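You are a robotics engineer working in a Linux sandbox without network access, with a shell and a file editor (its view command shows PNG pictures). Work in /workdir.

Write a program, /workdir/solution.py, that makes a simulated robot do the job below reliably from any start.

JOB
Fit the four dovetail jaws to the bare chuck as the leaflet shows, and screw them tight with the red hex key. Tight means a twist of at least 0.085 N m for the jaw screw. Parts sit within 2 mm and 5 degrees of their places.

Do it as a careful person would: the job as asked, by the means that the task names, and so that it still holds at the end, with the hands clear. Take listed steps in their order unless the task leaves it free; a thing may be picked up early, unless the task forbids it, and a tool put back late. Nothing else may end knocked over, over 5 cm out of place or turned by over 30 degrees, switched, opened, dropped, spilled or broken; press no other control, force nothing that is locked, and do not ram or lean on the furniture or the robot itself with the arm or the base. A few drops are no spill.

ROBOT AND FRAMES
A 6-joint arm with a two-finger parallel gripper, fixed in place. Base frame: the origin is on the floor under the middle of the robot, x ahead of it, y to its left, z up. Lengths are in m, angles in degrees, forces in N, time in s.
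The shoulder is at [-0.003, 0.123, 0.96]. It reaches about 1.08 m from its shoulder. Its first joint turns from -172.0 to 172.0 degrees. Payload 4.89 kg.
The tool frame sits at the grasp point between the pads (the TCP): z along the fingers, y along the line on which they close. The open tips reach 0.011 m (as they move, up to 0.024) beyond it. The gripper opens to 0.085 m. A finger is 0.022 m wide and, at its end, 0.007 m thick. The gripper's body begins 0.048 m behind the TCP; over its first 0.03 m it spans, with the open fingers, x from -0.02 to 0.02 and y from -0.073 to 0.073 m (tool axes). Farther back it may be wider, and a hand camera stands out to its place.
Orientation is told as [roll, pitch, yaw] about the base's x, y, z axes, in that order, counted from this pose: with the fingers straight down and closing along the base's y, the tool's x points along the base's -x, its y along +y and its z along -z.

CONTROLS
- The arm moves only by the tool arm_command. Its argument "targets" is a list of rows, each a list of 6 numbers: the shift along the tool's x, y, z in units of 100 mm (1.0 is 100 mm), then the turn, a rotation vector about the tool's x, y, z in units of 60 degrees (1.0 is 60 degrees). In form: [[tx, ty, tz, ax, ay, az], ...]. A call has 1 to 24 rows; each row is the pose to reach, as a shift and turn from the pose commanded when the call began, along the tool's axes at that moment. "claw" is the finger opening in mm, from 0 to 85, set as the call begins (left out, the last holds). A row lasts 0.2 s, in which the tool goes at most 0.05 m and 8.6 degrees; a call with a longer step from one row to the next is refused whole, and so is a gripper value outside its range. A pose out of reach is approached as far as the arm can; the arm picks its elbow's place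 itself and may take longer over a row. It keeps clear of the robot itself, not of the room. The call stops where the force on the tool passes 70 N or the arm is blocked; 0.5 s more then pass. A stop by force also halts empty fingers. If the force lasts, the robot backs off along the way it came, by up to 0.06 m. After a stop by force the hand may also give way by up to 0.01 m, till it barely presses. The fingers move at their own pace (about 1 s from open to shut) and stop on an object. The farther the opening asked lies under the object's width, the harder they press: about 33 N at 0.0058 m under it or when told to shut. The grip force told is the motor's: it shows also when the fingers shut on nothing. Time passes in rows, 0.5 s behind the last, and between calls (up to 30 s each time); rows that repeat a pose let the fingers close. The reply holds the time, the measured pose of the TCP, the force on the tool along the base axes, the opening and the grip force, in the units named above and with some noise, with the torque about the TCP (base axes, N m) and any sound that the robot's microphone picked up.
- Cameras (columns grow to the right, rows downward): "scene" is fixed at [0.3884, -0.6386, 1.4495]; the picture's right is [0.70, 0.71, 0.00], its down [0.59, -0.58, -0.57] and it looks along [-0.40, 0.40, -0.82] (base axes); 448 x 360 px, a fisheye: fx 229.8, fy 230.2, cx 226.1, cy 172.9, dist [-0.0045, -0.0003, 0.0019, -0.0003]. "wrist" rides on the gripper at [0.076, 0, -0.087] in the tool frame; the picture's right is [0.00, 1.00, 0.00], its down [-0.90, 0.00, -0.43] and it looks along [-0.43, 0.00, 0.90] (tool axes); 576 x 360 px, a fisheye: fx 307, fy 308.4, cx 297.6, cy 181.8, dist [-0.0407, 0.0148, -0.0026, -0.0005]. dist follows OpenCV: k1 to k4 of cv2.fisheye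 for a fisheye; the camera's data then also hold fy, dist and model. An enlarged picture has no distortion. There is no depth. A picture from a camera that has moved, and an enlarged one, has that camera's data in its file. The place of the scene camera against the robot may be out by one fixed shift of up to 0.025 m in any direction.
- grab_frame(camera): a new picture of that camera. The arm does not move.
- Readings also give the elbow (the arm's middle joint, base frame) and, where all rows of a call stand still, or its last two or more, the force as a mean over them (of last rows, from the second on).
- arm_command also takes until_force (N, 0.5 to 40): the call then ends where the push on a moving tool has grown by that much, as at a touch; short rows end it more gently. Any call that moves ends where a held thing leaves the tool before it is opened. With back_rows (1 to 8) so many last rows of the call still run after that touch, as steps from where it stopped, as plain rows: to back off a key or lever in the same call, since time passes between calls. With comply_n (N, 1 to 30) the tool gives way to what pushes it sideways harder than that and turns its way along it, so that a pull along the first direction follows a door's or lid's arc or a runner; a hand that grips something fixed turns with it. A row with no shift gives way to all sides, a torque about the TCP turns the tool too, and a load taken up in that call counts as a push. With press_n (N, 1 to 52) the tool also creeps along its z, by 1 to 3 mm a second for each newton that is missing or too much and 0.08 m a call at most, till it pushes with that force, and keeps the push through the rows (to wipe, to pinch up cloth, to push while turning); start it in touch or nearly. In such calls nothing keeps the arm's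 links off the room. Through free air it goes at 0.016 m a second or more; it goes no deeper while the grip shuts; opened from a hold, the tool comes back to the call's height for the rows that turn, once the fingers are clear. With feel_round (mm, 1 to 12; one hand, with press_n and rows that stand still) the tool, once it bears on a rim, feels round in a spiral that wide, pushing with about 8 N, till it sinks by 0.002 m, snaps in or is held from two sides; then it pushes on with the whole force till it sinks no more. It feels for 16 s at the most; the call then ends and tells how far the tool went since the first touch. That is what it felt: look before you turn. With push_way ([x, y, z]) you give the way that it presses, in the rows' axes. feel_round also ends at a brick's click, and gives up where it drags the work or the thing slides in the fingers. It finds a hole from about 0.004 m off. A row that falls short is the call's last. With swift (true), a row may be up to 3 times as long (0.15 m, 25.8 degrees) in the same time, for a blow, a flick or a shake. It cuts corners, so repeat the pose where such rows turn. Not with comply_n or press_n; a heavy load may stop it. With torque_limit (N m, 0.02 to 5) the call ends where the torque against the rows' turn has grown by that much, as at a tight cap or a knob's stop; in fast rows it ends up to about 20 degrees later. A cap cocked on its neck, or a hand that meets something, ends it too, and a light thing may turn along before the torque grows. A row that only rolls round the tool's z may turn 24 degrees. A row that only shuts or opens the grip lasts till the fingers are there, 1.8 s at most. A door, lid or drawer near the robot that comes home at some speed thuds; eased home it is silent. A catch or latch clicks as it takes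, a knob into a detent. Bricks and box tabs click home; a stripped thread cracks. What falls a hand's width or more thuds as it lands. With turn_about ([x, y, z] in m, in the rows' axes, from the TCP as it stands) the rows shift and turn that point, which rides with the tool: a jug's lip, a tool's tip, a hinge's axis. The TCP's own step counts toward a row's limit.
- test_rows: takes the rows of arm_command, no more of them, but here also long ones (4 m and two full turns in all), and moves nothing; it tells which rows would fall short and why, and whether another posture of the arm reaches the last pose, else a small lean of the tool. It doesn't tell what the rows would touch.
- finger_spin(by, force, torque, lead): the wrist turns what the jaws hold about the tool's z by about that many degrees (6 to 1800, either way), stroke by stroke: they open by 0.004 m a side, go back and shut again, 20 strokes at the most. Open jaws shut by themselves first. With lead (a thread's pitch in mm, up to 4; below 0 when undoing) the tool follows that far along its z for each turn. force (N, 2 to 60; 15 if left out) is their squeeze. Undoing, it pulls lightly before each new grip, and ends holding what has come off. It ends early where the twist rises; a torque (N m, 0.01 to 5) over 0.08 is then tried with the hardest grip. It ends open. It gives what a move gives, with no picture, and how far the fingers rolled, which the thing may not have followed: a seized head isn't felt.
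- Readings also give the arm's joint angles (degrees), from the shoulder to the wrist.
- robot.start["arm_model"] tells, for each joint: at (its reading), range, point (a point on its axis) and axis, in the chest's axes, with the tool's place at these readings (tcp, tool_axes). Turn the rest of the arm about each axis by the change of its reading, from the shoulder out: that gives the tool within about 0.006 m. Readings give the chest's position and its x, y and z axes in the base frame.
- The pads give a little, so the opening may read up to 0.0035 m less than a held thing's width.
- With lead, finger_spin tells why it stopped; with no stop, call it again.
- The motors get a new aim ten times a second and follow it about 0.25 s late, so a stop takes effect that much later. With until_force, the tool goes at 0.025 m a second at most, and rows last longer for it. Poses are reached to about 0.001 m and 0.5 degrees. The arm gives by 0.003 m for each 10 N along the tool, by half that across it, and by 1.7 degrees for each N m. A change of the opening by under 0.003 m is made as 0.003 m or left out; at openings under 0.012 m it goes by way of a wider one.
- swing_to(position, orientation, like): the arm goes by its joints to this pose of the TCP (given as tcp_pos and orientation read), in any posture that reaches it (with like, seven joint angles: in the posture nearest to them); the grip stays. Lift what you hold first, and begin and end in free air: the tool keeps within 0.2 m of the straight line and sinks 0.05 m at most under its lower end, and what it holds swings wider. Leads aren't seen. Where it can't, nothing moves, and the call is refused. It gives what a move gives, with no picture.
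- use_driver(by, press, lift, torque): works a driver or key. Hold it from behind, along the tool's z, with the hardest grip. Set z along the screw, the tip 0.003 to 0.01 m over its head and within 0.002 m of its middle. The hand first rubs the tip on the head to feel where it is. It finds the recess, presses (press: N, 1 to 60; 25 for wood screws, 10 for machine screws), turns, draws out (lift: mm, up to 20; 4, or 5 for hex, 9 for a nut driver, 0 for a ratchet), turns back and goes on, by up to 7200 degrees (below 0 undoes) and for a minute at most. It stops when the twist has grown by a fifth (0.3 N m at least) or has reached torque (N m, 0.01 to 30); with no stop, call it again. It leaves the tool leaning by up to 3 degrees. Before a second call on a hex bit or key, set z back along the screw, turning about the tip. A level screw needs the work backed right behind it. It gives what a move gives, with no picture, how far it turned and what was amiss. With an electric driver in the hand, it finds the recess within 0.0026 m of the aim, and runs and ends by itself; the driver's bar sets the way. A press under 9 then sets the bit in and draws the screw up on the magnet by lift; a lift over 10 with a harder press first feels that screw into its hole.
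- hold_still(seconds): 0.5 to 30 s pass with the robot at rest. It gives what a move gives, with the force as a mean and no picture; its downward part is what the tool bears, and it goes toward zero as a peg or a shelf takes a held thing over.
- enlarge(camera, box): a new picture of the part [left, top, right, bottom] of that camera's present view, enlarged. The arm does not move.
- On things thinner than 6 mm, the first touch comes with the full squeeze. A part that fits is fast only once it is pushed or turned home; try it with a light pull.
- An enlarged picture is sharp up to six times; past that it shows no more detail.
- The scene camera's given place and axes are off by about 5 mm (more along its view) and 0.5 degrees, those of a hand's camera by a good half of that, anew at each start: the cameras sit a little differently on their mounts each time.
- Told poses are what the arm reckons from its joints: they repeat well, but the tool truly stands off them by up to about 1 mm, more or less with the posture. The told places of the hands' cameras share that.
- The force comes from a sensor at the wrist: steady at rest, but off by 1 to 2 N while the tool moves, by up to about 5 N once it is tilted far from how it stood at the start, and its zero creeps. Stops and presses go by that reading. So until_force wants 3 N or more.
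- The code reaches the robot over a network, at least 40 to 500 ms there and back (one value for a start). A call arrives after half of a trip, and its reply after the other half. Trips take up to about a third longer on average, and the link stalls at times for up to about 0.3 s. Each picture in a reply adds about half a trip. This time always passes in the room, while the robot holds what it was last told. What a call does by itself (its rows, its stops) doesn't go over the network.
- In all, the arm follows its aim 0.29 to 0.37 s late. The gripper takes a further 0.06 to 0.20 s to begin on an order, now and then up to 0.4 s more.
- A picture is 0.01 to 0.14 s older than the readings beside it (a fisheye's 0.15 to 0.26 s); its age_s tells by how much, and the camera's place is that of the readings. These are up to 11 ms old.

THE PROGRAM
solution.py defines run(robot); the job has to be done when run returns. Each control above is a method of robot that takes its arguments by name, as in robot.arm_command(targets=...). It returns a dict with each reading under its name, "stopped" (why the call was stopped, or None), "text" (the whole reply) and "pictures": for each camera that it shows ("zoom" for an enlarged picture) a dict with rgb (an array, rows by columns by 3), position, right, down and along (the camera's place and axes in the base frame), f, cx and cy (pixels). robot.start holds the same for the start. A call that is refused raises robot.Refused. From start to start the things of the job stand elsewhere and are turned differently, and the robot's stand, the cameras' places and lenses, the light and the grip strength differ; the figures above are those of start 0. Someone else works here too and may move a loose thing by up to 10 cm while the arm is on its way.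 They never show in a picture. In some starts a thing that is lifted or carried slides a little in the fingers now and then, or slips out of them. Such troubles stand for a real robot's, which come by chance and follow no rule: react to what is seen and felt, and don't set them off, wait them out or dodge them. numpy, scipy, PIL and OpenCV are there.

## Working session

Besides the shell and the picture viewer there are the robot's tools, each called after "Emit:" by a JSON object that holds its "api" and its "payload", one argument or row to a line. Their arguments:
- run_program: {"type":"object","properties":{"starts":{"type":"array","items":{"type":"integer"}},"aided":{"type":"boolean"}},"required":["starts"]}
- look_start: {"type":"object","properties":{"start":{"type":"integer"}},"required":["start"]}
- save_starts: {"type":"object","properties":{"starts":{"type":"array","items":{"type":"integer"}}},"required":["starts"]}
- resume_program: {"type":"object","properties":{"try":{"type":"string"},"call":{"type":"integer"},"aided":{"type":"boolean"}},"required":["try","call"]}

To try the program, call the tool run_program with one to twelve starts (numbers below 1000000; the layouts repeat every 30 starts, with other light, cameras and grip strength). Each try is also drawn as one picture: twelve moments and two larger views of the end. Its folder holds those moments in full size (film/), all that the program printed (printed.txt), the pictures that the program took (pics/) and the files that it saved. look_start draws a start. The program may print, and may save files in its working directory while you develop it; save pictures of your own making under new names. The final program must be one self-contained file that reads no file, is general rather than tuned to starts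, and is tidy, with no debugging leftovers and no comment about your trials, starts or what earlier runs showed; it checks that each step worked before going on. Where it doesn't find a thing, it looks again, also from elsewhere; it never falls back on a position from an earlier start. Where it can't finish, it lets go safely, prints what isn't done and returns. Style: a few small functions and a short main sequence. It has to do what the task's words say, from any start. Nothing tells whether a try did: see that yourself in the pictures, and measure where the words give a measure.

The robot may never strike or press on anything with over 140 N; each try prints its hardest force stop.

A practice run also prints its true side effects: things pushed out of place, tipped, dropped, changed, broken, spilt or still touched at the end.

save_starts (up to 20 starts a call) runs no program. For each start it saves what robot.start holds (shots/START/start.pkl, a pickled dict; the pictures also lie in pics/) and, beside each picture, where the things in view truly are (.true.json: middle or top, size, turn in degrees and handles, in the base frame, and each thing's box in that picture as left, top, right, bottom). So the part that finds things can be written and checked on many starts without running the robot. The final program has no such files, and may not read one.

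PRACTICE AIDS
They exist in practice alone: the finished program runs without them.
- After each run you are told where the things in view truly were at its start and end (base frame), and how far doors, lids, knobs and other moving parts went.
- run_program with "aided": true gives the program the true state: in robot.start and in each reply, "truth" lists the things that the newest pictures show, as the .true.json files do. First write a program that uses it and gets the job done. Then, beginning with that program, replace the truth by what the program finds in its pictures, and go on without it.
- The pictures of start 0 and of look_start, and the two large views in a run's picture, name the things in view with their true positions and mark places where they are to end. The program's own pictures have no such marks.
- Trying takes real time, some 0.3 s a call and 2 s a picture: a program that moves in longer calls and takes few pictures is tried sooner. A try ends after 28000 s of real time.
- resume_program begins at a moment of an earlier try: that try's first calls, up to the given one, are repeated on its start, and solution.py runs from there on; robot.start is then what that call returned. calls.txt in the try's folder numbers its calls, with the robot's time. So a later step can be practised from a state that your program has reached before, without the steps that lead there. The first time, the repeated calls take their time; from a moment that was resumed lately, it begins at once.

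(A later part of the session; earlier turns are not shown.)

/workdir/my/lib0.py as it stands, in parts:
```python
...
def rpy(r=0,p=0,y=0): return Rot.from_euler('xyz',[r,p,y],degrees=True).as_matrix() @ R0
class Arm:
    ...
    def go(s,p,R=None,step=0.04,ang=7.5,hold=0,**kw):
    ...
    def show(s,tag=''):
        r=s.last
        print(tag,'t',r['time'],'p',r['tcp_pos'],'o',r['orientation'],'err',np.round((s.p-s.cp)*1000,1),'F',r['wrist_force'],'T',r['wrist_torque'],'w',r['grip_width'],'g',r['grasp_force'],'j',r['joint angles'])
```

Emit:
{"api": "run_program", "payload": {
  "starts": [0],
  "aided": true
}}

```text
start 0: the program ran to its end; ended at 10 s after 6 calls; force stops 0; side effects: none; picture: runs/003_start0/film.png
truly, at the start (base frame, m): dovetail jaw middle [0.9, 0.194, 0.753], turned 128.0 degrees; dovetail jaw middle [0.606, 0.268, 0.753], turned -4.0 degrees; dovetail jaw middle [0.816, 0.346, 0.753], turned -83.0 degrees; dovetail jaw middle [0.723, 0.309, 0.753], turned -171.0 degrees; jaw screw middle [0.626, 0.031, 0.774], turned 174.0 degrees
truly, at the end (base frame, m): dovetail jaw middle [0.9, 0.194, 0.753], turned 128.0 degrees; dovetail jaw middle [0.606, 0.268, 0.753], turned -4.0 degrees; dovetail jaw middle [0.816, 0.346, 0.753], turned -83.0 degrees; dovetail jaw middle [0.723, 0.309, 0.753], turned -171.0 degrees; jaw screw middle [0.626, 0.031, 0.774], turned 174.0 degrees; jaw screw middle [0.672, 0.026, 0.774], turned 174.0 degrees; jaw screw middle [0.718, 0.022, 0.774], turned 174.0 degrees; jaw screw middle [0.764, 0.017, 0.774], turned 174.0 degrees; red hex key middle [0.817, 0.012, 0.797], turned -96.0 degrees; address label middle [0.85, -0.15, 0.815], turned -90.0 degrees; screw rack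 middle [0.718, 0.022, 0.758], turned -96.0 degrees; chuck jaws leaflet middle [1.059, 0.139, 0.873], turned -89.0 degrees; label feeder middle [0.876, -0.15, 0.777], turned -90.0 degrees; cherry egg cup middle [0.705, -0.1, 0.76], turned -90.0 degrees; walnut napkin ring middle [0.705, -0.185, 0.756], turned -90.0 degrees; miniature volcano bowl middle [0.62, -0.1, 0.751], turned -70.0 degrees
truly, parts that move: postal carton left top flap turns from 90 (shut) to 0 (open) degrees: 0 at the start, 0 to 0 on the way, 0 at the end
, 0.046, 0.041], 'yaw': -90.0, 'tilt': 0, 'foot_top_z': [0.74, 0.781]}]
 t 9.5 p [0.8497, 0.0504, 0.9993] o [0.0, 0.1, 0.0] err [-0.3  0.4 -0.7] F [0.6, -0.1, -0.1] T [0.01, 0.08, -0.03] w 0.0851 g 0.1 j [-6.1, 42.9, 0.0, 51.4, 94.3, 90.0, -6.1]
[{'name': 'dovetail jaw', 'centre': [0.9, 0.194, 0.753], 'size': [0.035, 0.064, 0.027], 'yaw': 128.0, 'tilt': 0, 'foot_top_z': [0.74, 0.767]}, {'name': 'dovetail jaw', 'centre': [0.606, 0.268, 0.753], 'size': [0.035, 0.064, 0.027], 'yaw': -4.0, 'tilt': 0, 'foot_top_z': [0.74, 0.767]}, {'name': 'dovetail jaw', 'centre': [0.816, 0.346, 0.753], 'size': [0.035, 0.064, 0.027], 'yaw': -83.0, 'tilt': 0, 'foot_top_z': [0.74, 0.767]}, {'name': 'dovetail jaw', 'centre': [0.723, 0.309, 0.753], 'size': [0.035, 0.064, 0.027], 'yaw': -171.0, 'tilt': 0, 'foot_top_z': [0.74, 0.767]}, {'name': 'jaw screw', 'centre': [0.764, 0.017, 0.774], 'size': [0.01, 0.01, 0.018], 'yaw': 174.0, 'tilt': 0, 'foot_top_z': [0.765, 0.783]}, {'name': 'red hex key', 'centre': [0.817, 0.012, 0.797], 'size': [0.072, 0.016, 0.106], 'yaw': -96.0, 'tilt': 0, 'foot_top_z': [0.744, 0.85]}, {'name': 'address label', 'centre': [0.85, -0.15, 0.815], 'size': [0.076, 0.114, 0.0], 'yaw': -90.0, 'tilt': 0, 'foot_top_z': [0.814, 0.816]}, {'name': 'screw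 rack', 'centre': [0.718, 0.022, 0.758], 'size': [0.06, 0.24, 0.037], 'yaw': -96.0, 'tilt': 0, 'foot_top_z': [0.74, 0.777]}, {'name': 'chuck jaws leaflet', 'centre': [1.059, 0.139, 0.873], 'size': [0.42, 0.193, 0.265], 'yaw': -89.0, 'tilt': 0, 'foot_top_z': [0.74, 1.005]}, {'name': 'label feeder', 'centre': [0.876, -0.15, 0.777], 'size': [0.12, 0.118, 0.075], 'yaw': -90.0, 'tilt': 0, 'foot_top_z': [0.74, 0.815]}, {'name': 'cherry egg cup', 'centre': [0.705, -0.1, 0.76], 'size': [0.045, 0.044, 0.04], 'yaw': -90.0, 'tilt': 0, 'foot_top_z': [0.74, 0.78]}, {'name': 'walnut napkin ring', 'centre': [0.705, -0.185, 0.756], 'size': [0.048, 0.048, 0.032], 'yaw': -90.0, 'tilt': 0, 'foot_top_z': [0.74, 0.772]}, {'name': 'miniature volcano bowl', 'centre': [0.62, -0.1, 0.751], 'size': [0.055, 0.041, 0.021], 'yaw': -70.0, 'tilt': 0, 'foot_top_z': [0.74, 0.761]}, {'name': 'purpleheart ring box', 'centre': [0.62, -0.185, 0.76], 'size': [0.046, 0.046, 0.041], 'yaw': -90.0, 'tilt': 0, 'foot_top_z': [0.74, 0.781]}, {'name': 'postal carton left top flap', 'centre': [0.815, -0.32, 0.748], 'handles': [[0.845, -0.32, 0.748]], 'moves': 'turns', 'axis': [0.0, 1.0, -0.03], 'pivot': [0.777, -0.32, 0.748], 'now': 0.0, 'shut_open': [90.0, 0.0]}]
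```

```bash
cd /workdir && ls -R runs/003_start0; cat runs/003_start0/calls.txt; cut -c1-600 runs/003_start0/printed.txt | head -70
```

```text
runs/003_start0:
calls.txt
film
film.png
pics
printed.txt
solution.py

runs/003_start0/film:
00_0s.png
01_0s.png
02_0s.png
03_5s.png
04_5s.png
05_5s.png
06_5s.png
07_5s.png
08_5s.png
09_10s.png
10_10s.png
11_10s.png

runs/003_start0/pics:
000_scene.json
000_scene.png
000_wrist.json
000_wrist.png
003_wrist.json
003_wrist.png
005_zoom.json
005_zoom.png
1 2.4 s arm_command
2 4.8 s arm_command
3 5.0 s grab_frame
4 5.4 s enlarge
5 8.1 s arm_command
6 9.5 s arm_command
[{'name': 'dovetail jaw', 'centre': [0.9, 0.194, 0.753], 'size': [0.035, 0.064, 0.027], 'yaw': 128.0, 'tilt': 0, 'foot_top_z': [0.74, 0.767]}, {'name': 'dovetail jaw', 'centre': [0.606, 0.268, 0.753], 'size': [0.035, 0.064, 0.027], 'yaw': -4.0, 'tilt': 0, 'foot_top_z': [0.74, 0.767]}, {'name': 'dovetail jaw', 'centre': [0.816, 0.346, 0.753], 'size': [0.035, 0.064, 0.027], 'yaw': -83.0, 'tilt': 0, 'foot_top_z': [0.74, 0.767]}, {'name': 'dovetail jaw', 'centre': [0.723, 0.309, 0.753], 'size': [0.035, 0.064, 0.027], 'yaw': -171.0, 'tilt': 0, 'foot_top_z': [0.74, 0.767]}, {'name': 'jaw screw', 'ce
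 t 2.4 p [0.6503, 0.1296, 1.0501] o [0.1, 0.1, -0.1] err [ 0.3 -0.4  0.1] F [0.6, -0.1, -0.3] T [0.02, 0.08, -0.02] w 0.0851 g 0.0 j [-0.4, 14.4, 0.0, 87.3, 101.5, 89.9, -0.4]
time: 2.4
tcp_pos: [0.6503, 0.1296, 1.0501]
orientation: [0.1, 0.1, -0.1]
wrist_force: [0.6, -0.1, -0.3]
wrist_torque: [0.02, 0.08, -0.02]
grip_width: 0.0851
grasp_force: 0.0
joint angles: [-0.4, 14.4, 0.0, 87.3, 101.5, 89.9, -0.4]
elbow: [0.166, 0.0062, 1.3718]
joints allow a turn about the tool's z of: [170.0, -170.0]
chest position: [0.0, -0.0001, 0.9601]
chest axes: [[1.0, -0.0001, 0.0], [0.0001, 1.0, 0.0], [0.0, 0.0, 1.0]]
dict_keys(['stopped', 'text', 'time', 'tcp_pos', 'orientation', 'wrist_force', 'wrist_torque', 'grip_width', 'grasp_force', 'joint angles', 'elbow', "joints allow a turn about the tool's z of", 'chest position', 'chest axes', 'truth', 'pictures']) dict_keys([])
[{'name': 'dovetail jaw', 'centre': [0.9, 0.194, 0.753], 'size': [0.035, 0.064, 0.027], 'yaw': 128.0, 'tilt': 0, 'foot_top_z': [0.74, 0.767]}, {'name': 'dovetail jaw', 'centre': [0.606, 0.268, 0.753], 'size': [0.035, 0.064, 0.027], 'yaw': -4.0, 'tilt': 0, 'foot_top_z': [0.74, 0.767]}, {'name': 'dovetail jaw', 'centre': [0.816, 0.346, 0.753], 'size': [0.035, 0.064, 0.027], 'yaw': -83.0, 'tilt': 0, 'foot_top_z': [0.74, 0.767]}, {'name': 'dovetail jaw', 'centre': [0.723, 0.309, 0.753], 'size': [0.035, 0.064, 0.027], 'yaw': -171.0, 'tilt': 0, 'foot_top_z': [0.74, 0.767]}, {'name': 'jaw screw', 'ce
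 t 4.8 p [0.7997, 0.2006, 0.9998] o [0.0, -50.0, 0.0] err [-0.3  0.6 -0.2] F [0.4, -1.3, -0.7] T [0.07, -0.09, 0.13] w 0.0851 g 0.2 j [6.8, 29.4, 0.0, 100.5, 179.7, 95.2, 4.3]
[{'name': 'dovetail jaw', 'centre': [0.9, 0.194, 0.753], 'size': [0.035, 0.064, 0.027], 'yaw': 128.0, 'tilt': 0, 'foot_top_z': [0.74, 0.767]}, {'name': 'dovetail jaw', 'centre': [0.606, 0.268, 0.753], 'size': [0.035, 0.064, 0.027], 'yaw': -4.0, 'tilt': 0, 'foot_top_z': [0.74, 0.767]}, {'name': 'dovetail jaw', 'centre': [0.816, 0.346, 0.753], 'size': [0.035, 0.064, 0.027], 'yaw': -83.0, 'tilt': 0, 'foot_top_z': [0.74, 0.767]}, {'name': 'dovetail jaw', 'centre': [0.723, 0.309, 0.753], 'size': [0.035, 0.064, 0.027], 'yaw': -171.0, 'tilt': 0, 'foot_top_z': [0.74, 0.767]}, {'name': 'jaw screw', 'ce
taken
1.56 times; it has an f, cx and cy of its own
{'position': array([0.685 , 0.201 , 0.9979]), 'right': array([ 4.e-04,  1.e+00, -2.e-04]), 'down': array([2.494e-01, 1.000e-04, 9.684e-01]), 'along': array([ 9.684e-01, -4.000e-04, -2.494e-01]), 'f': 479.8, 'cx': 282.1, 'cy': 292.1, 'age_s': 0.231} (576, 576, 3)
 t 8.1 p [0.7996, 0.1001, 0.9999] o [0.0, 0.0, 0.0] err [-0.4  0.1 -0.1] F [0.2, -0.2, -0.3] T [0.04, 0.05, -0.01] w 0.0851 g 0.1 j [-2.6, 35.6, 0.0, 63.7, 99.3, 90.0, -2.6]
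[{'name': 'dovetail jaw', 'centre': [0.9, 0.194, 0.753], 'size': [0.035, 0.064, 0.027], 'yaw': 128.0, 'tilt': 0, 'foot_top_z': [0.74, 0.767]}, {'name': 'dovetail jaw', 'centre': [0.606, 0.268, 0.753], 'size': [0.035, 0.064, 0.027], 'yaw': -4.0, 'tilt': 0, 'foot_top_z': [0.74, 0.767]}, {'name': 'dovetail jaw', 'centre': [0.816, 0.346, 0.753], 'size': [0.035, 0.064, 0.027], 'yaw': -83.0, 'tilt': 0, 'foot_top_z': [0.74, 0.767]}, {'name': 'dovetail jaw', 'centre': [0.723, 0.309, 0.753], 'size': [0.035, 0.064, 0.027], 'yaw': -171.0, 'tilt': 0, 'foot_top_z': [0.74, 0.767]}, {'name': 'jaw screw', 'ce
 t 9.5 p [0.8497, 0.0504, 0.9993] o [0.0, 0.1, 0.0] err [-0.3  0.4 -0.7] F [0.6, -0.1, -0.1] T [0.01, 0.08, -0.03] w 0.0851 g 0.1 j [-6.1, 42.9, 0.0, 51.4, 94.3, 90.0, -6.1]
[{'name': 'dovetail jaw', 'centre': [0.9, 0.194, 0.753], 'size': [0.035, 0.064, 0.027], 'yaw': 128.0, 'tilt': 0, 'foot_top_z': [0.74, 0.767]}, {'name': 'dovetail jaw', 'centre': [0.606, 0.268, 0.753], 'size': [0.035, 0.064, 0.027], 'yaw': -4.0, 'tilt': 0, 'foot_top_z': [0.74, 0.767]}, {'name': 'dovetail jaw', 'centre': [0.816, 0.346, 0.753], 'size': [0.035, 0.064, 0.027], 'yaw': -83.0, 'tilt': 0, 'foot_top_z': [0.74, 0.767]}, {'name': 'dovetail jaw', 'centre': [0.723, 0.309, 0.753], 'size': [0.035, 0.064, 0.027], 'yaw': -171.0, 'tilt': 0, 'foot_top_z': [0.74, 0.767]}, {'name': 'jaw screw', 'ce
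```

View /workdir/runs/003_start0/film.png

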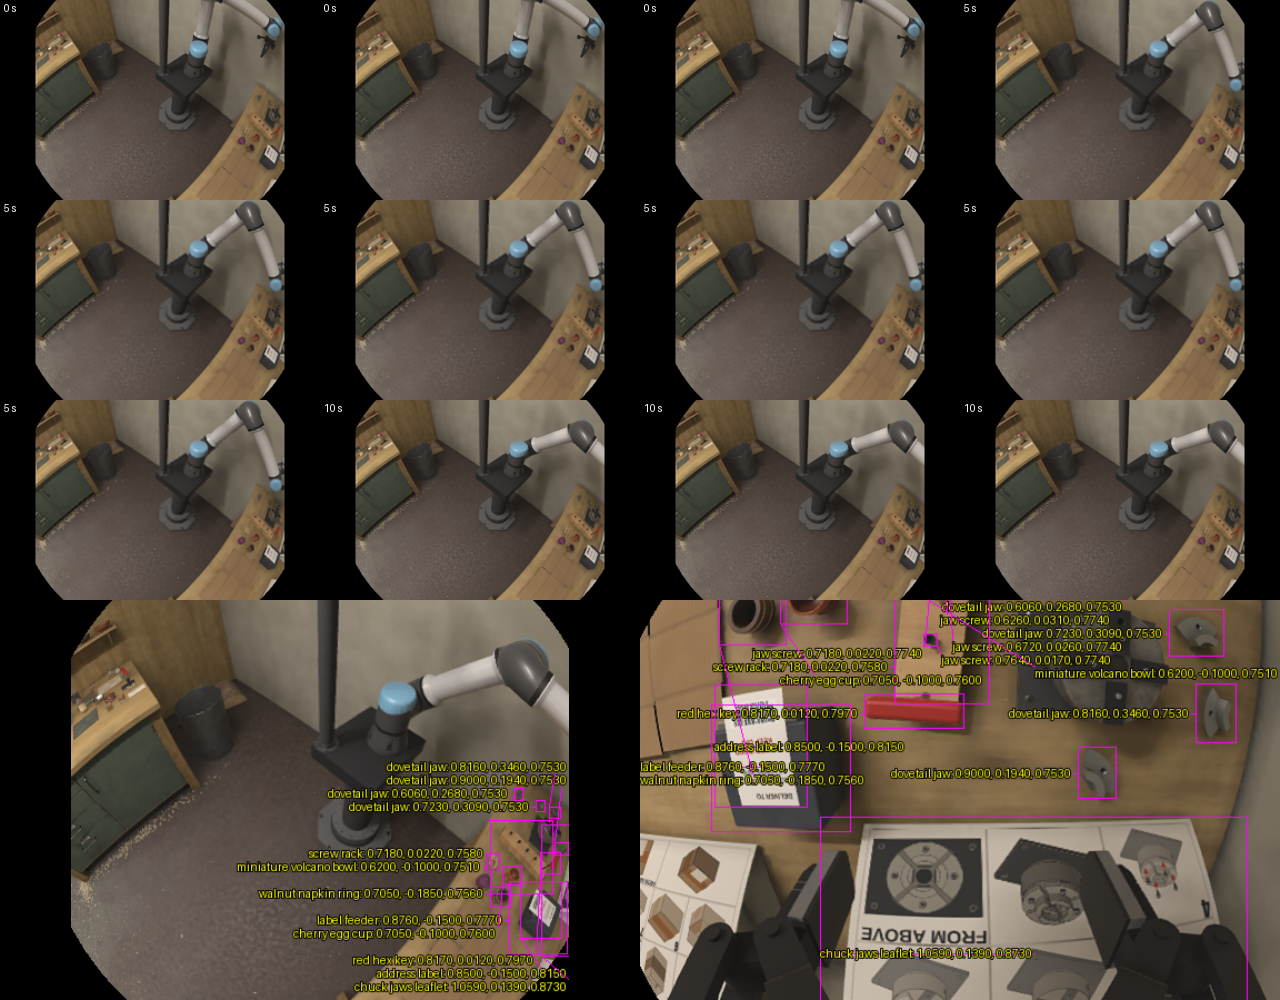

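```bash
cd /workdir && python3 -c "
import cv2,numpy as np
a=cv2.imread('runs/003_start0/pics/003_wrist.png')[::-1,::-1]; b=cv2.imread('runs/003_start0/pics/005_zoom.png')[::-1,::-1]
cv2.imwrite('my/v.png',np.hstack([cv2.resize(a,(922,576)),b]))"
```

```text
(no output)
```

View /workdir/my/v.png

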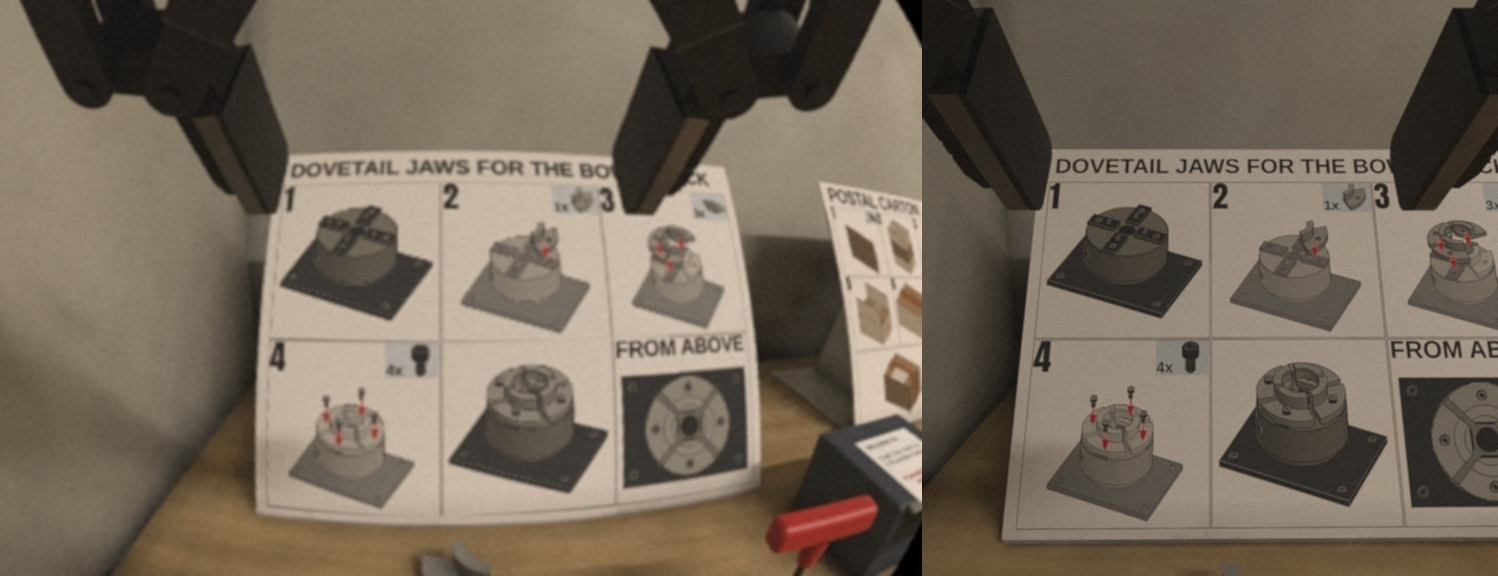

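```bash
cd /workdir && cat >> my/lib0.py <<'EOF'
CAM=np.array([0.076,0,-0.087])
def project(c,P):
    d=np.asarray(P,float)-c['position']; x,y,z=d@c['right'],d@c['down'],d@c['along']
    if c.get('model')=='fisheye':
        r=np.hypot(x,y)+1e-12; t=np.arctan2(r,z); k=c['dist']; td=t*(1+k[0]*t**2+k[1]*t**4+k[2]*t**6+k[3]*t**8)
        return np.stack([c['cx']+c['f']*td*x/r,c['cy']+c['fy']*td*y/r],-1)
    return np.stack([c['cx']+c['f']*x/z,c['cy']+c['f']*y/z],-1)
def rays(c,uv):
    uv=np.asarray(uv,float); x=(uv[...,0]-c['cx'])/c['f']; y=(uv[...,1]-c['cy'])/c.get('fy',c['f'])
    if c.get('model')=='fisheye':
        td=np.hypot(x,y)+1e-12; t=td.copy(); k=c['dist']
        for _ in range(8): t=td/(1+k[0]*t**2+k[1]*t**4+k[2]*t**6+k[3]*t**8)
        x,y,z=np.sin(t)*x/td,np.sin(t)*y/td,np.cos(t)
    else: z=np.ones_like(x)
    d=x[...,None]*np.array(c['right'])+y[...,None]*np.array(c['down'])+z[...,None]*np.array(c['along'])
    return d/np.linalg.norm(d,axis=-1,keepdims=True)
def onplane(c,uv,z):
    d=rays(c,uv); return c['position']+d*((z-c['position'][2])/d[...,2])[...,None]
def zoom(robot,P,half,c=None):
    c=c or robot.grab_frame(camera='wrist')['pictures']['wrist']
    u,v=project(c,P); h=max(48,half/np.linalg.norm(np.array(P)-c['position'])*c['f'])
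    return robot.enlarge(camera='wrist',box=[int(max(0,u-h)),int(max(0,v-h)),int(min(576,u+h)),int(min(360,v+h))])['pictures']['zoom']
def lookpose(P,dist,yaw=0,pitch=0):
    R=rpy(0,pitch,yaw); al=R@np.array([-0.43,0,0.903]); return np.array(P)-al*dist-R@CAM,R
EOF
cat > my/tools.py <<'EOF'
import json,cv2,numpy as np,glob,sys
sys.path.insert(0,'/workdir/my')
from lib0 import *
def load(path):
    c=json.load(open(path[:-4]+'.json'))
    for k in('position','right','down','along','dist'):
        if k in c: c[k]=np.array(c[k])
    c['rgb']=cv2.imread(path)[:,:,::-1].copy(); return c
def mont(paths,out,cols=3,size=576,flip=False,gain=1.0):
    ims=[]
    for p in paths:
        im=cv2.imread(p) if isinstance(p,str) else p
        if flip: im=im[::-1,::-1]
        s=size/max(im.shape[:2]); im=cv2.resize(im,None,fx=s,fy=s,interpolation=cv2.INTER_CUBIC if s>1 else cv2.INTER_AREA)
        im=np.clip(im*gain,0,255).astype(np.uint8)
        if isinstance(p,str): cv2.putText(im,p.split('/')[-1][:-4],(3,14),0,0.5,(0,255,255),1)
        ims.append(im)
    H=max(i.shape[0] for i in ims); t=[]
    for im in ims:
        o=np.zeros((H,size,3),np.uint8); o[:im.shape[0],:im.shape[1]]=im[:H,:size]; t.append(o)
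    while len(t)%cols: t.append(t[0]*0)
    cv2.imwrite(out,np.vstack([np.hstack(t[i:i+cols]) for i in range(0,len(t),cols)]))
EOF
cat my/lib0.py > solution.py; cat >> solution.py <<'EOF'
def run(robot):
    a=Arm(robot)
    a.go([0.80,0.2,1.0],rpy(0,-50,0),claw=85)
    for u,v in [(352,203),(246,203),(152,203),(352,96),(246,96),(145,96)]:
        robot.enlarge(camera='wrist',box=[u-56,v-56,u+56,v+56])
    a.go([0.72,0.15,1.05],rpy(0,0,0)); c=robot.grab_frame(camera='wrist')['pictures']['wrist']
    for P,d,h,y,p in [([0.765,0.17,0.82],0.22,0.07,0,20),([0.765,0.17,0.82],0.22,0.07,0,-20),([0.606,0.268,0.755],0.2,0.04,0,20),([0.606,0.268,0.755],0.2,0.04,0,-25),([0.723,0.309,0.755],0.2,0.04,0,-20),([0.626,0.031,0.78],0.2,0.02,0,-25),([0.817,0.012,0.81],0.25,0.06,0,-25)]:
        pp,R=lookpose(P,d,y,p)
        a.go([a.cp[0],a.cp[1],1.0]); a.go([pp[0],pp[1],1.0],R); a.go(pp,R); a.show(); zoom(robot,P,h)
    print([t for t in a.last['truth'] if 'chuck' in t['name']])
EOF
```

```text
(no output)
```

Emit:
{"api": "run_program", "payload": {
  "starts": [0],
  "aided": true
}}

```text
start 0: the program ran to its end; ended at 51 s after 44 calls; force stops 0; side effects: none; picture: runs/004_start0/film.png
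truly, at the start (base frame, m): dovetail jaw middle [0.9, 0.194, 0.753], turned 128.0 degrees; dovetail jaw middle [0.606, 0.268, 0.753], turned -4.0 degrees; dovetail jaw middle [0.816, 0.346, 0.753], turned -83.0 degrees; dovetail jaw middle [0.723, 0.309, 0.753], turned -171.0 degrees; jaw screw middle [0.626, 0.031, 0.774], turned 174.0 degrees
truly, at the end (base frame, m): dovetail jaw middle [0.9, 0.194, 0.753], turned 128.0 degrees; dovetail jaw middle [0.606, 0.268, 0.753], turned -4.0 degrees; dovetail jaw middle [0.816, 0.346, 0.753], turned -83.0 degrees; dovetail jaw middle [0.723, 0.309, 0.753], turned -171.0 degrees; jaw screw middle [0.626, 0.031, 0.774], turned 174.0 degrees; jaw screw middle [0.672, 0.026, 0.774], turned 174.0 degrees; jaw screw middle [0.718, 0.022, 0.774], turned 174.0 degrees; jaw screw middle [0.764, 0.017, 0.774], turned 174.0 degrees; red hex key middle [0.817, 0.012, 0.797], turned -96.0 degrees; screw rack middle [0.718, 0.022, 0.758], turned -96.0 degrees; cherry egg cup middle [0.705, -0.1, 0.76], turned -90.0 degrees; address label middle [0.85, -0.15, 0.815], turned -90.0 degrees; miniature volcano bowl middle [0.62, -0.1, 0.751], turned -70.0 degrees; walnut napkin ring middle [0.705, -0.185, 0.756], turned -90.0 degrees; label feeder middle [0.876, -0.15, 0.777], turned -90.0 degrees; purpleheart ring box middle [0.62, -0.185, 0.76], turned -90.0 degrees
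truly, parts that move: postal carton left bottom flap turns from 90 (shut) to 0 (open) degrees: 0 at the start, 0 to 0 on the way, 0 at the end
 t 12.4 p [0.7859, 0.1705, 0.9309] o [-0.1, 20.1, 0.0] err [ 0.2  0.5 -0.4] F [0.1, 0.2, 0.2] T [0.02, 0.0, 0.0] w 0.0851 g 0.2 j [2.6, 51.2, 0.0, 43.8, 74.9, 89.2, 2.4]
 t 18.3 p [0.7094, 0.1705, 0.9188] o [-0.1, -20.0, 0.1] err [0.1 0.5 0.2] F [0.7, -0.7, -0.4] T [0.09, 0.06, 0.03] w 0.0851 g 0.0 j [3.7, 23.6, 0.0, 103.6, 147.2, 91.3, 3.4]
 t 24.6 p [0.6287, 0.2683, 0.8454] o [-0.2, 20.2, -0.1] err [ 0.1  0.3 -1. ] F [-0.2, 0.3, 0.5] T [-0.01, -0.06, -0.01] w 0.0851 g 0.0 j [11.5, 37.2, 0.0, 82.1, 99.4, 86.2, 10.8]
 t 31.2 p [0.5567, 0.2686, 0.8356] o [0.0, -25.1, 0.0] err [-0.7  0.6 -0. ] F [0.9, -1.0, -0.1] T [0.11, 0.1, 0.04] w 0.0851 g 0.0 j [17.9, 23.0, 0.0, 126.3, 173.2, 97.5, 16.4]
 t 37.6 p [0.681, 0.3094, 0.839] o [-0.1, -20.0, -0.1] err [-0.6  0.4 -0.5] F [0.8, -0.7, -0.2] T [0.09, 0.08, 0.06] w 0.0851 g 0.1 j [17.5, 33.9, 0.0, 101.5, 154.5, 96.0, 16.6]
 t 44.6 p [0.5777, 0.0308, 0.8603] o [0.0, -25.0, -0.1] err [ 0.3 -0.2 -0.3] F [0.7, -0.9, -0.2] T [0.1, 0.08, 0.05] w 0.0851 g 0.0 j [-14.5, 13.5, 0.0, 135.1, 172.8, 84.0, -13.1]
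 t 50.3 p [0.7303, 0.0125, 0.9223] o [0.1, -25.0, -0.1] err [ 0.5  0.5 -0.1] F [1.0, -0.7, -0.5] T [0.06, 0.07, 0.02] w 0.0851 g 0.1 j [-12.4, 22.3, 0.0, 107.8, 154.6, 84.8, -11.1]
[]
```

```bash
cd /workdir && ls runs/004_start0/pics/*.png | tr '\n' ' '; python3 -c "
import sys; sys.path.insert(0,'my')
from tools import *
z=sorted(glob.glob('runs/004_start0/pics/*zoom.png'))
mont(z[:6],'my/v.png',flip=True,gain=1.4); mont(z[6:],'my/v2.png',cols=4,size=480,flip=True,gain=1.4)"
```

```text
runs/004_start0/pics/000_scene.png runs/004_start0/pics/000_wrist.png runs/004_start0/pics/002_zoom.png runs/004_start0/pics/003_zoom.png runs/004_start0/pics/004_zoom.png runs/004_start0/pics/005_zoom.png runs/004_start0/pics/006_zoom.png runs/004_start0/pics/007_zoom.png runs/004_start0/pics/010_wrist.png runs/004_start0/pics/015_wrist.png runs/004_start0/pics/016_zoom.png runs/004_start0/pics/021_wrist.png runs/004_start0/pics/022_zoom.png runs/004_start0/pics/027_wrist.png runs/004_start0/pics/028_zoom.png runs/004_start0/pics/033_wrist.png runs/004_start0/pics/034_zoom.png runs/004_start0/pics/039_wrist.png runs/004_start0/pics/040_zoom.png runs/004_start0/pics/045_wrist.png runs/004_start0/pics/046_zoom.png runs/004_start0/pics/051_wrist.png runs/004_start0/pics/052_zoom.png 
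```

View /workdir/my/v.png

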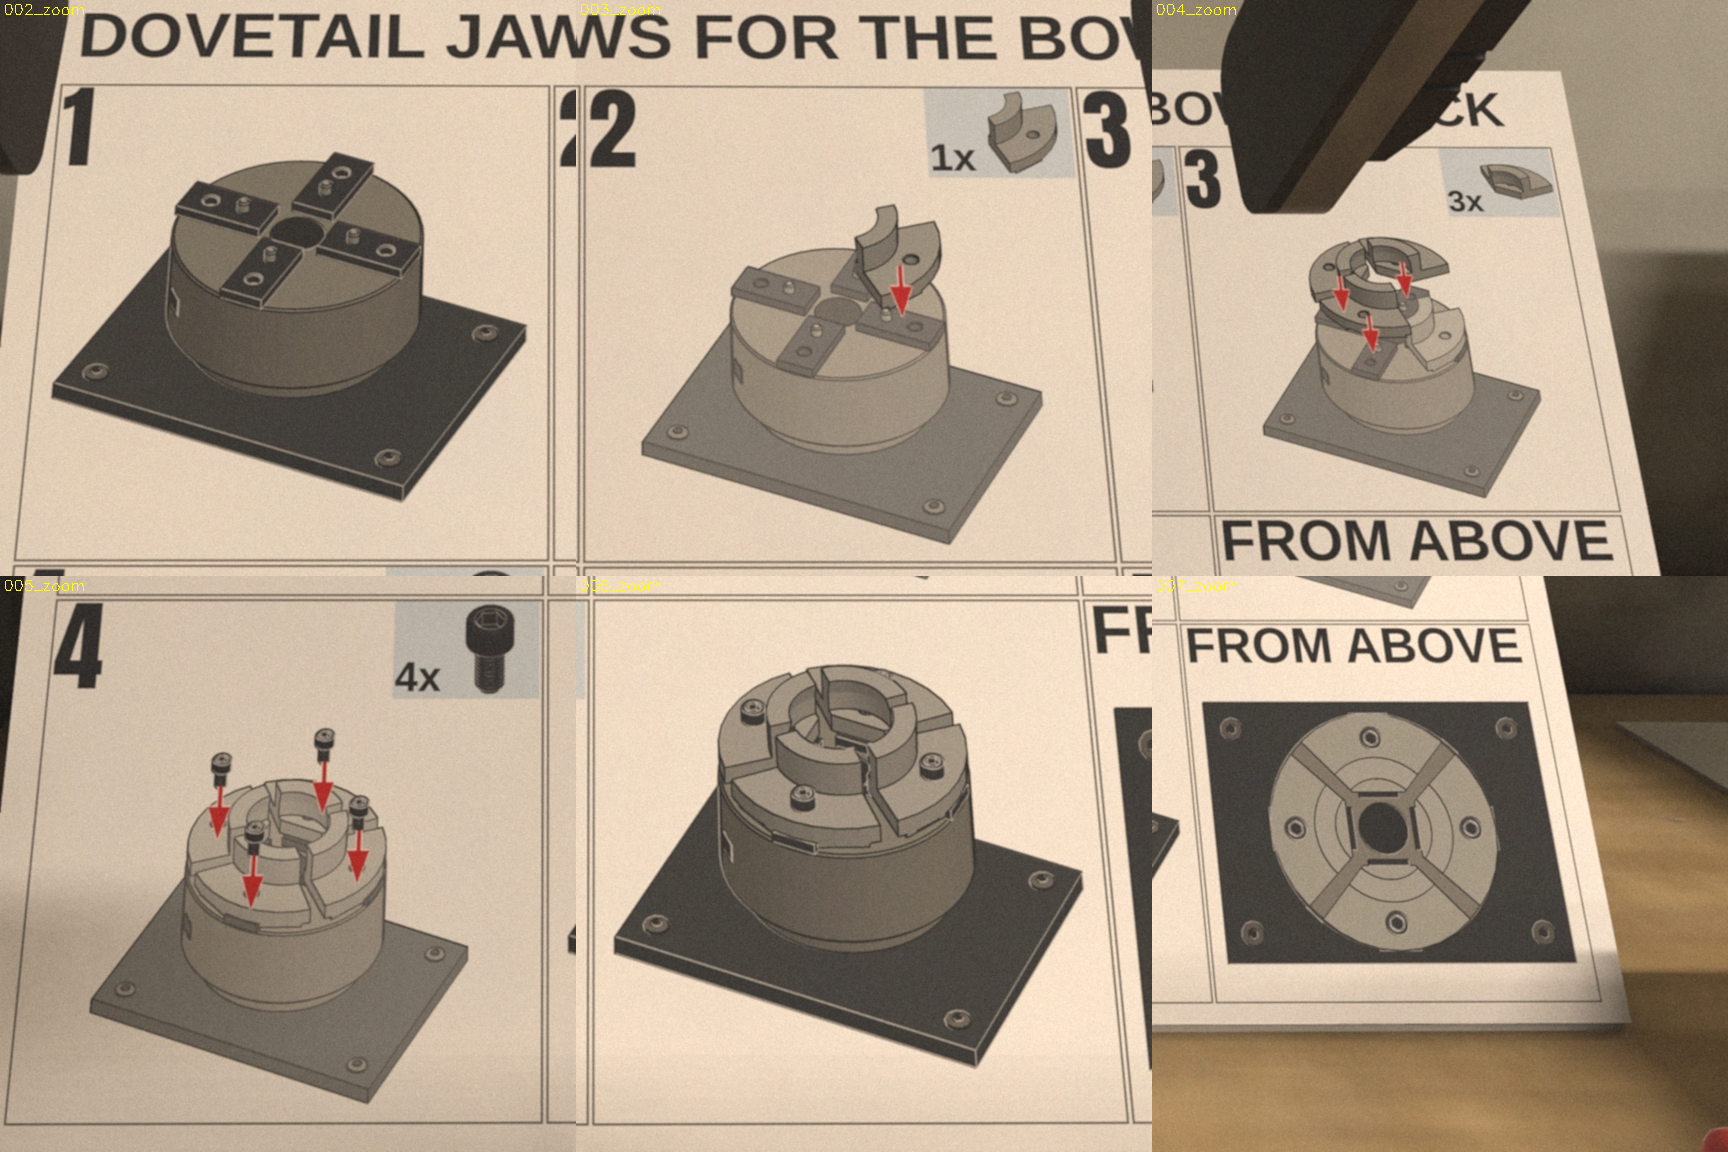

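View /workdir/my/v2.png

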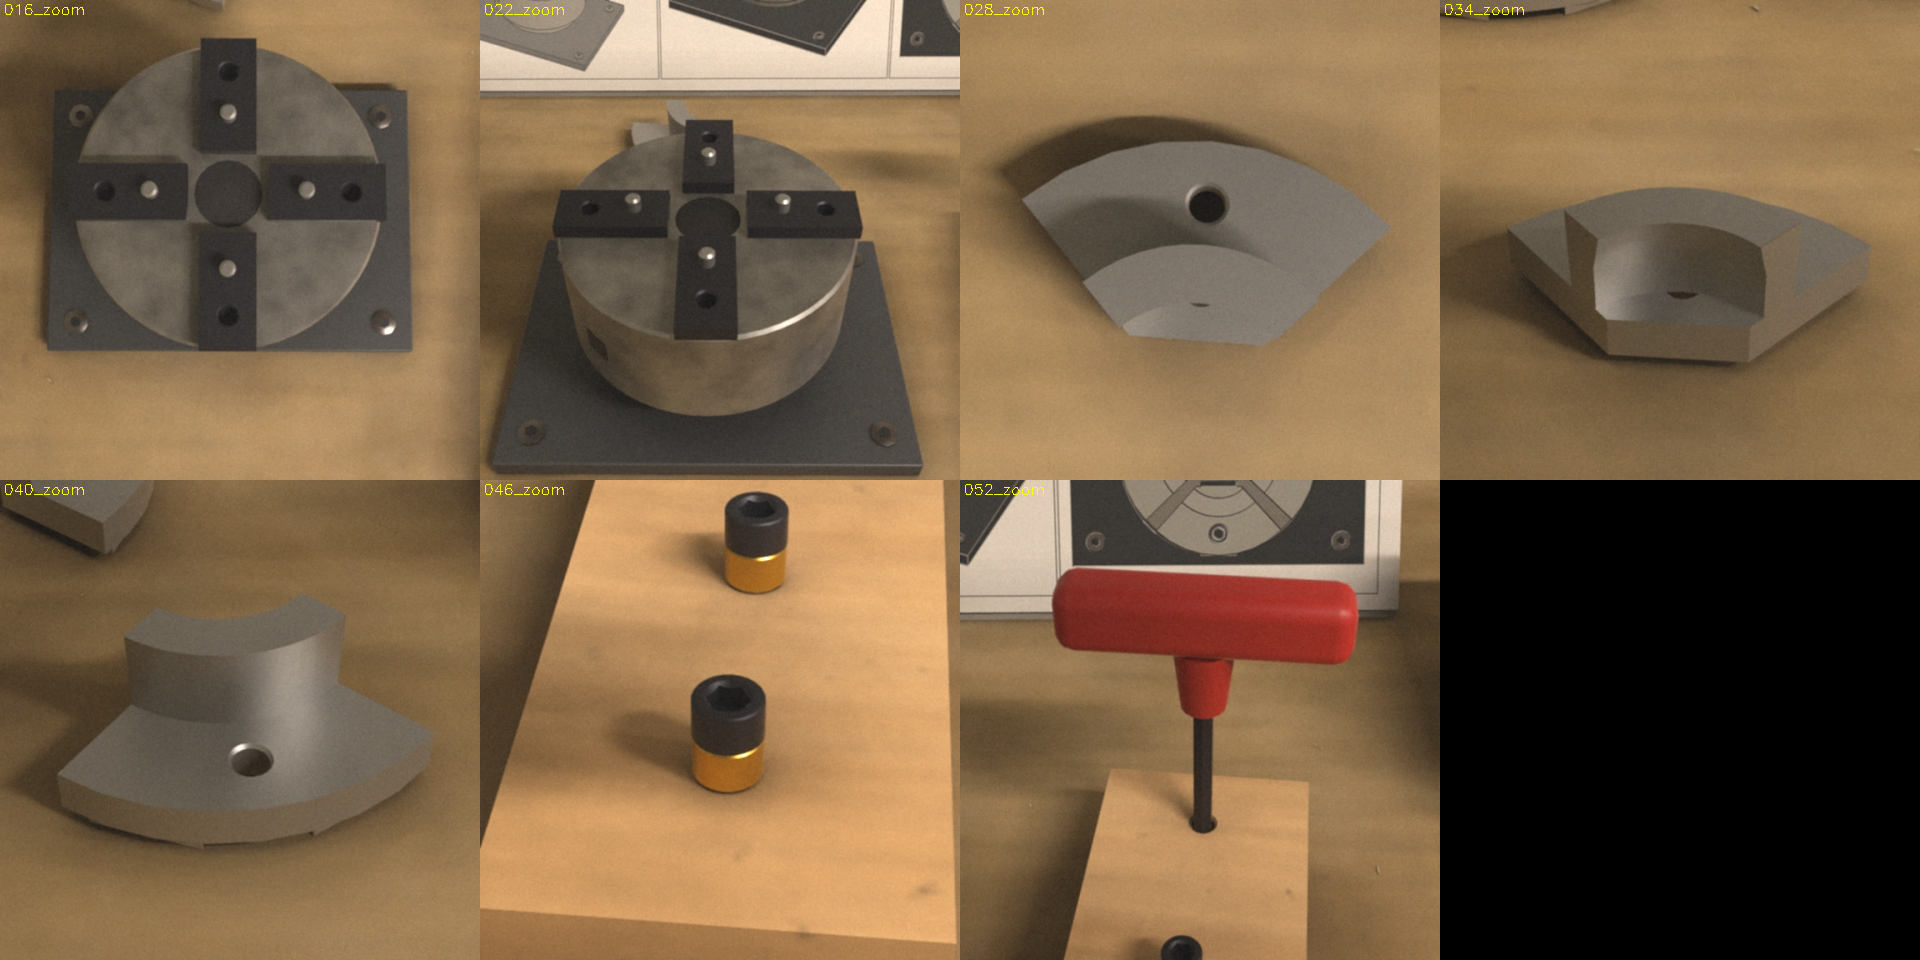

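```bash
cd /workdir && cat my/lib0.py > solution.py; cat >> solution.py <<'EOF'
def run(robot):
    a=Arm(robot); out=[]
    def shot(tag,P,d,h,y,p,high=True):
        pp,R=lookpose(P,d,y,p)
        if high: a.go([a.cp[0],a.cp[1],max(0.95,a.cp[2])]); a.go([pp[0],pp[1],max(0.95,pp[2])],R)
        a.go(pp,R,hold=2); a.show(tag); 
        r=robot.grab_frame(camera='wrist'); c=r['pictures']['wrist']
        z=zoom(robot,P,h,c); out.append(dict(tag=tag,wrist=c,zoom=z,p=a.p,R=a.R,cp=a.cp,cR=a.cR,j=a.last['joint angles']))
    a.go([0.72,0.15,1.05],rpy(0,0,0),claw=85)
    C=[0.765,0.17,0.81]
    for y,p,d in [(0,0,0.2),(0,0,0.3),(0,25,0.2),(0,-25,0.2),(-90,0,0.2),(-45,0,0.2),(45,0,0.2),(90,0,0.2),(90,25,0.2),(150,0,0.2)]:
        shot('chuck',C,d,0.062,y,p)
    a.go([0.7,0.17,1.0],rpy(0,0,80))
    J=[0.606,0.268,0.755]
    for y,p,d in [(90,0,0.17),(90,-35,0.2),(0,25,0.17),(0,-45,0.2),(45,-30,0.2),(0,0,0.17)]:
        shot('jaw',J,d,0.038,y,p)
    J=[0.723,0.309,0.755]
    for y,p,d in [(0,25,0.17),(0,-40,0.2)]:
        shot('jaw2',J,d,0.038,y,p)
    for y,p,d in [(0,25,0.17),(0,-45,0.2)]:
        shot('screw',[0.626,0.031,0.78],d,0.02,y,p)
    for y,p,d in [(0,25,0.2),(0,-45,0.25)]:
        shot('key',[0.817,0.012,0.82],d,0.06,y,p)
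    pickle.dump(out,open('data.pkl','wb'))
    a.go([0.66,0.16,1.0],rpy()); 
    for w in (85,40,20,12,0):
        a.go([0.62,0.15,0.785],claw=w,hold=5); a.show('over'); robot.grab_frame(camera='wrist')
        a.go([0.62,0.15,0.745],step=0.002,until_force=4); a.show('touch %d'%w)
    a.go([0.62,0.15,0.9])
EOF
```

```text
(no output)
```

Emit:
{"api": "run_program", "payload": {
  "starts": [0]
}}

```text
start 0: the program ran to its end; ended at 188 s after 129 calls; force stops 0; side effects: none; picture: runs/005_start0/film.png
truly, at the start (base frame, m): dovetail jaw middle [0.9, 0.194, 0.753], turned 128.0 degrees; dovetail jaw middle [0.606, 0.268, 0.753], turned -4.0 degrees; dovetail jaw middle [0.816, 0.346, 0.753], turned -83.0 degrees; dovetail jaw middle [0.723, 0.309, 0.753], turned -171.0 degrees; jaw screw middle [0.626, 0.031, 0.774], turned 174.0 degrees
truly, at the end (base frame, m): dovetail jaw middle [0.9, 0.194, 0.753], turned 128.0 degrees; dovetail jaw middle [0.606, 0.268, 0.753], turned -4.0 degrees; dovetail jaw middle [0.816, 0.346, 0.753], turned -83.0 degrees; dovetail jaw middle [0.654, 0.258, 0.753], turned -173.0 degrees; jaw screw middle [0.626, 0.031, 0.774], turned 174.0 degrees; jaw screw middle [0.672, 0.026, 0.774], turned 174.0 degrees; jaw screw middle [0.718, 0.022, 0.774], turned 174.0 degrees; jaw screw middle [0.764, 0.017, 0.774], turned 174.0 degrees; screw rack middle [0.718, 0.022, 0.758], turned -96.0 degrees; red hex key middle [0.817, 0.012, 0.797], turned -96.0 degrees; miniature volcano bowl middle [0.62, -0.1, 0.751], turned -70.0 degrees; cherry egg cup middle [0.705, -0.1, 0.76], turned -90.0 degrees; purpleheart ring box middle [0.62, -0.185, 0.76], turned -90.0 degrees; walnut napkin ring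 middle [0.705, -0.185, 0.756], turned -90.0 degrees; address label middle [0.85, -0.15, 0.815], turned -90.0 degrees; label feeder middle [0.876, -0.15, 0.777], turned -90.0 degrees
truly, parts that move: postal carton left bottom flap turns from 90 (shut) to 0 (open) degrees: 0 at the start, 0 to 0 on the way, 0 at the end
1] err [-1.6  0.6 -5.5] F [0.6, -0.2, 0.3] T [0.05, 0.08, 0.0] w 0.0851 g 0.1 j [1.7, 30.3, 0.0, 111.5, 143.3, 90.0, 1.8]
STOP stopped in row 18: the force on the tool changed by as much as was asked; the commanded pose now lies on the row's line, as far along as the tool got
touch 85 t 162.3 p [0.6186, 0.151, 0.7511] o [0.0, -1.4, -0.1] err [0. 0. 0.] F [0.6, 0.0, 0.3] T [0.0, 0.07, -0.01] w 0.0851 g 0.4 j [1.8, 33.6, 0.0, 111.9, 146.9, 90.1, 1.8]
over t 164.4 p [0.6197, 0.1497, 0.7853] o [0.0, -1.5, -0.1] err [-0.3 -0.3  0.3] F [0.3, -0.1, -0.3] T [0.0, 0.03, 0.01] w 0.0405 g 0.1 j [1.6, 29.7, 0.0, 111.2, 142.4, 90.1, 1.7]
STOP stopped in row 14: the force on the tool changed by as much as was asked; the commanded pose now lies on the row's line, as far along as the tool got
touch 40 t 168.4 p [0.6201, 0.1496, 0.7625] o [0.0, -1.4, -0.1] err [0. 0. 0.] F [0.9, 0.5, 0.3] T [-0.06, 0.1, -0.02] w 0.0405 g 0.0 j [1.6, 32.3, 0.0, 111.6, 145.3, 90.1, 1.7]
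over t 170.5 p [0.6201, 0.1497, 0.7849] o [0.0, -1.4, -0.1] err [ 0.1 -0.3 -0.1] F [0.3, 0.0, -0.5] T [0.01, 0.03, -0.01] w 0.0203 g 0.0 j [1.6, 29.8, 0.0, 111.1, 142.4, 90.1, 1.7]
STOP stopped in row 13: the force on the tool changed by as much as was asked; the commanded pose now lies on the row's line, as far along as the tool got
touch 20 t 174.3 p [0.6204, 0.1499, 0.7643] o [0.0, -1.4, -0.1] err [0. 0. 0.] F [0.5, 0.1, 0.2] T [-0.01, 0.03, -0.02] w 0.0203 g 0.0 j [1.6, 32.2, 0.0, 111.5, 145.0, 90.1, 1.7]
over t 176.5 p [0.6199, 0.15, 0.7848] o [0.0, -1.4, -0.1] err [-0.1  0.  -0.2] F [0.4, 0.2, -0.7] T [-0.02, 0.05, -0.03] w 0.0123 g 0.1 j [1.7, 29.8, 0.0, 111.2, 142.3, 90.1, 1.8]
STOP stopped in row 13: the force on the tool changed by as much as was asked; the commanded pose now lies on the row's line, as far along as the tool got
touch 12 t 180.2 p [0.6197, 0.1501, 0.7646] o [0.0, -1.3, -0.1] err [0. 0. 0.] F [0.7, 0.4, 0.7] T [-0.04, 0.06, -0.01] w 0.0123 g 0.1 j [1.7, 32.1, 0.0, 111.5, 145.0, 90.1, 1.7]
over t 182.4 p [0.6196, 0.15, 0.785] o [0.0, -1.4, -0.1] err [-0.4  0.   0. ] F [0.3, -0.2, -0.7] T [0.01, 0.03, -0.02] w 0.0 g 23.7 j [1.7, 29.8, 0.0, 111.2, 142.3, 90.1, 1.7]
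STOP stopped in row 13: the force on the tool changed by as much as was asked; the commanded pose now lies on the row's line, as far along as the tool got
touch 0 t 186.2 p [0.62, 0.1499, 0.7642] o [0.0, -1.3, -0.1] err [0. 0. 0.] F [0.5, -0.3, 0.5] T [0.04, 0.04, 0.01] w 0.0 g 23.1 j [1.7, 32.2, 0.0, 111.5, 145.0, 90.1, 1.7]
```

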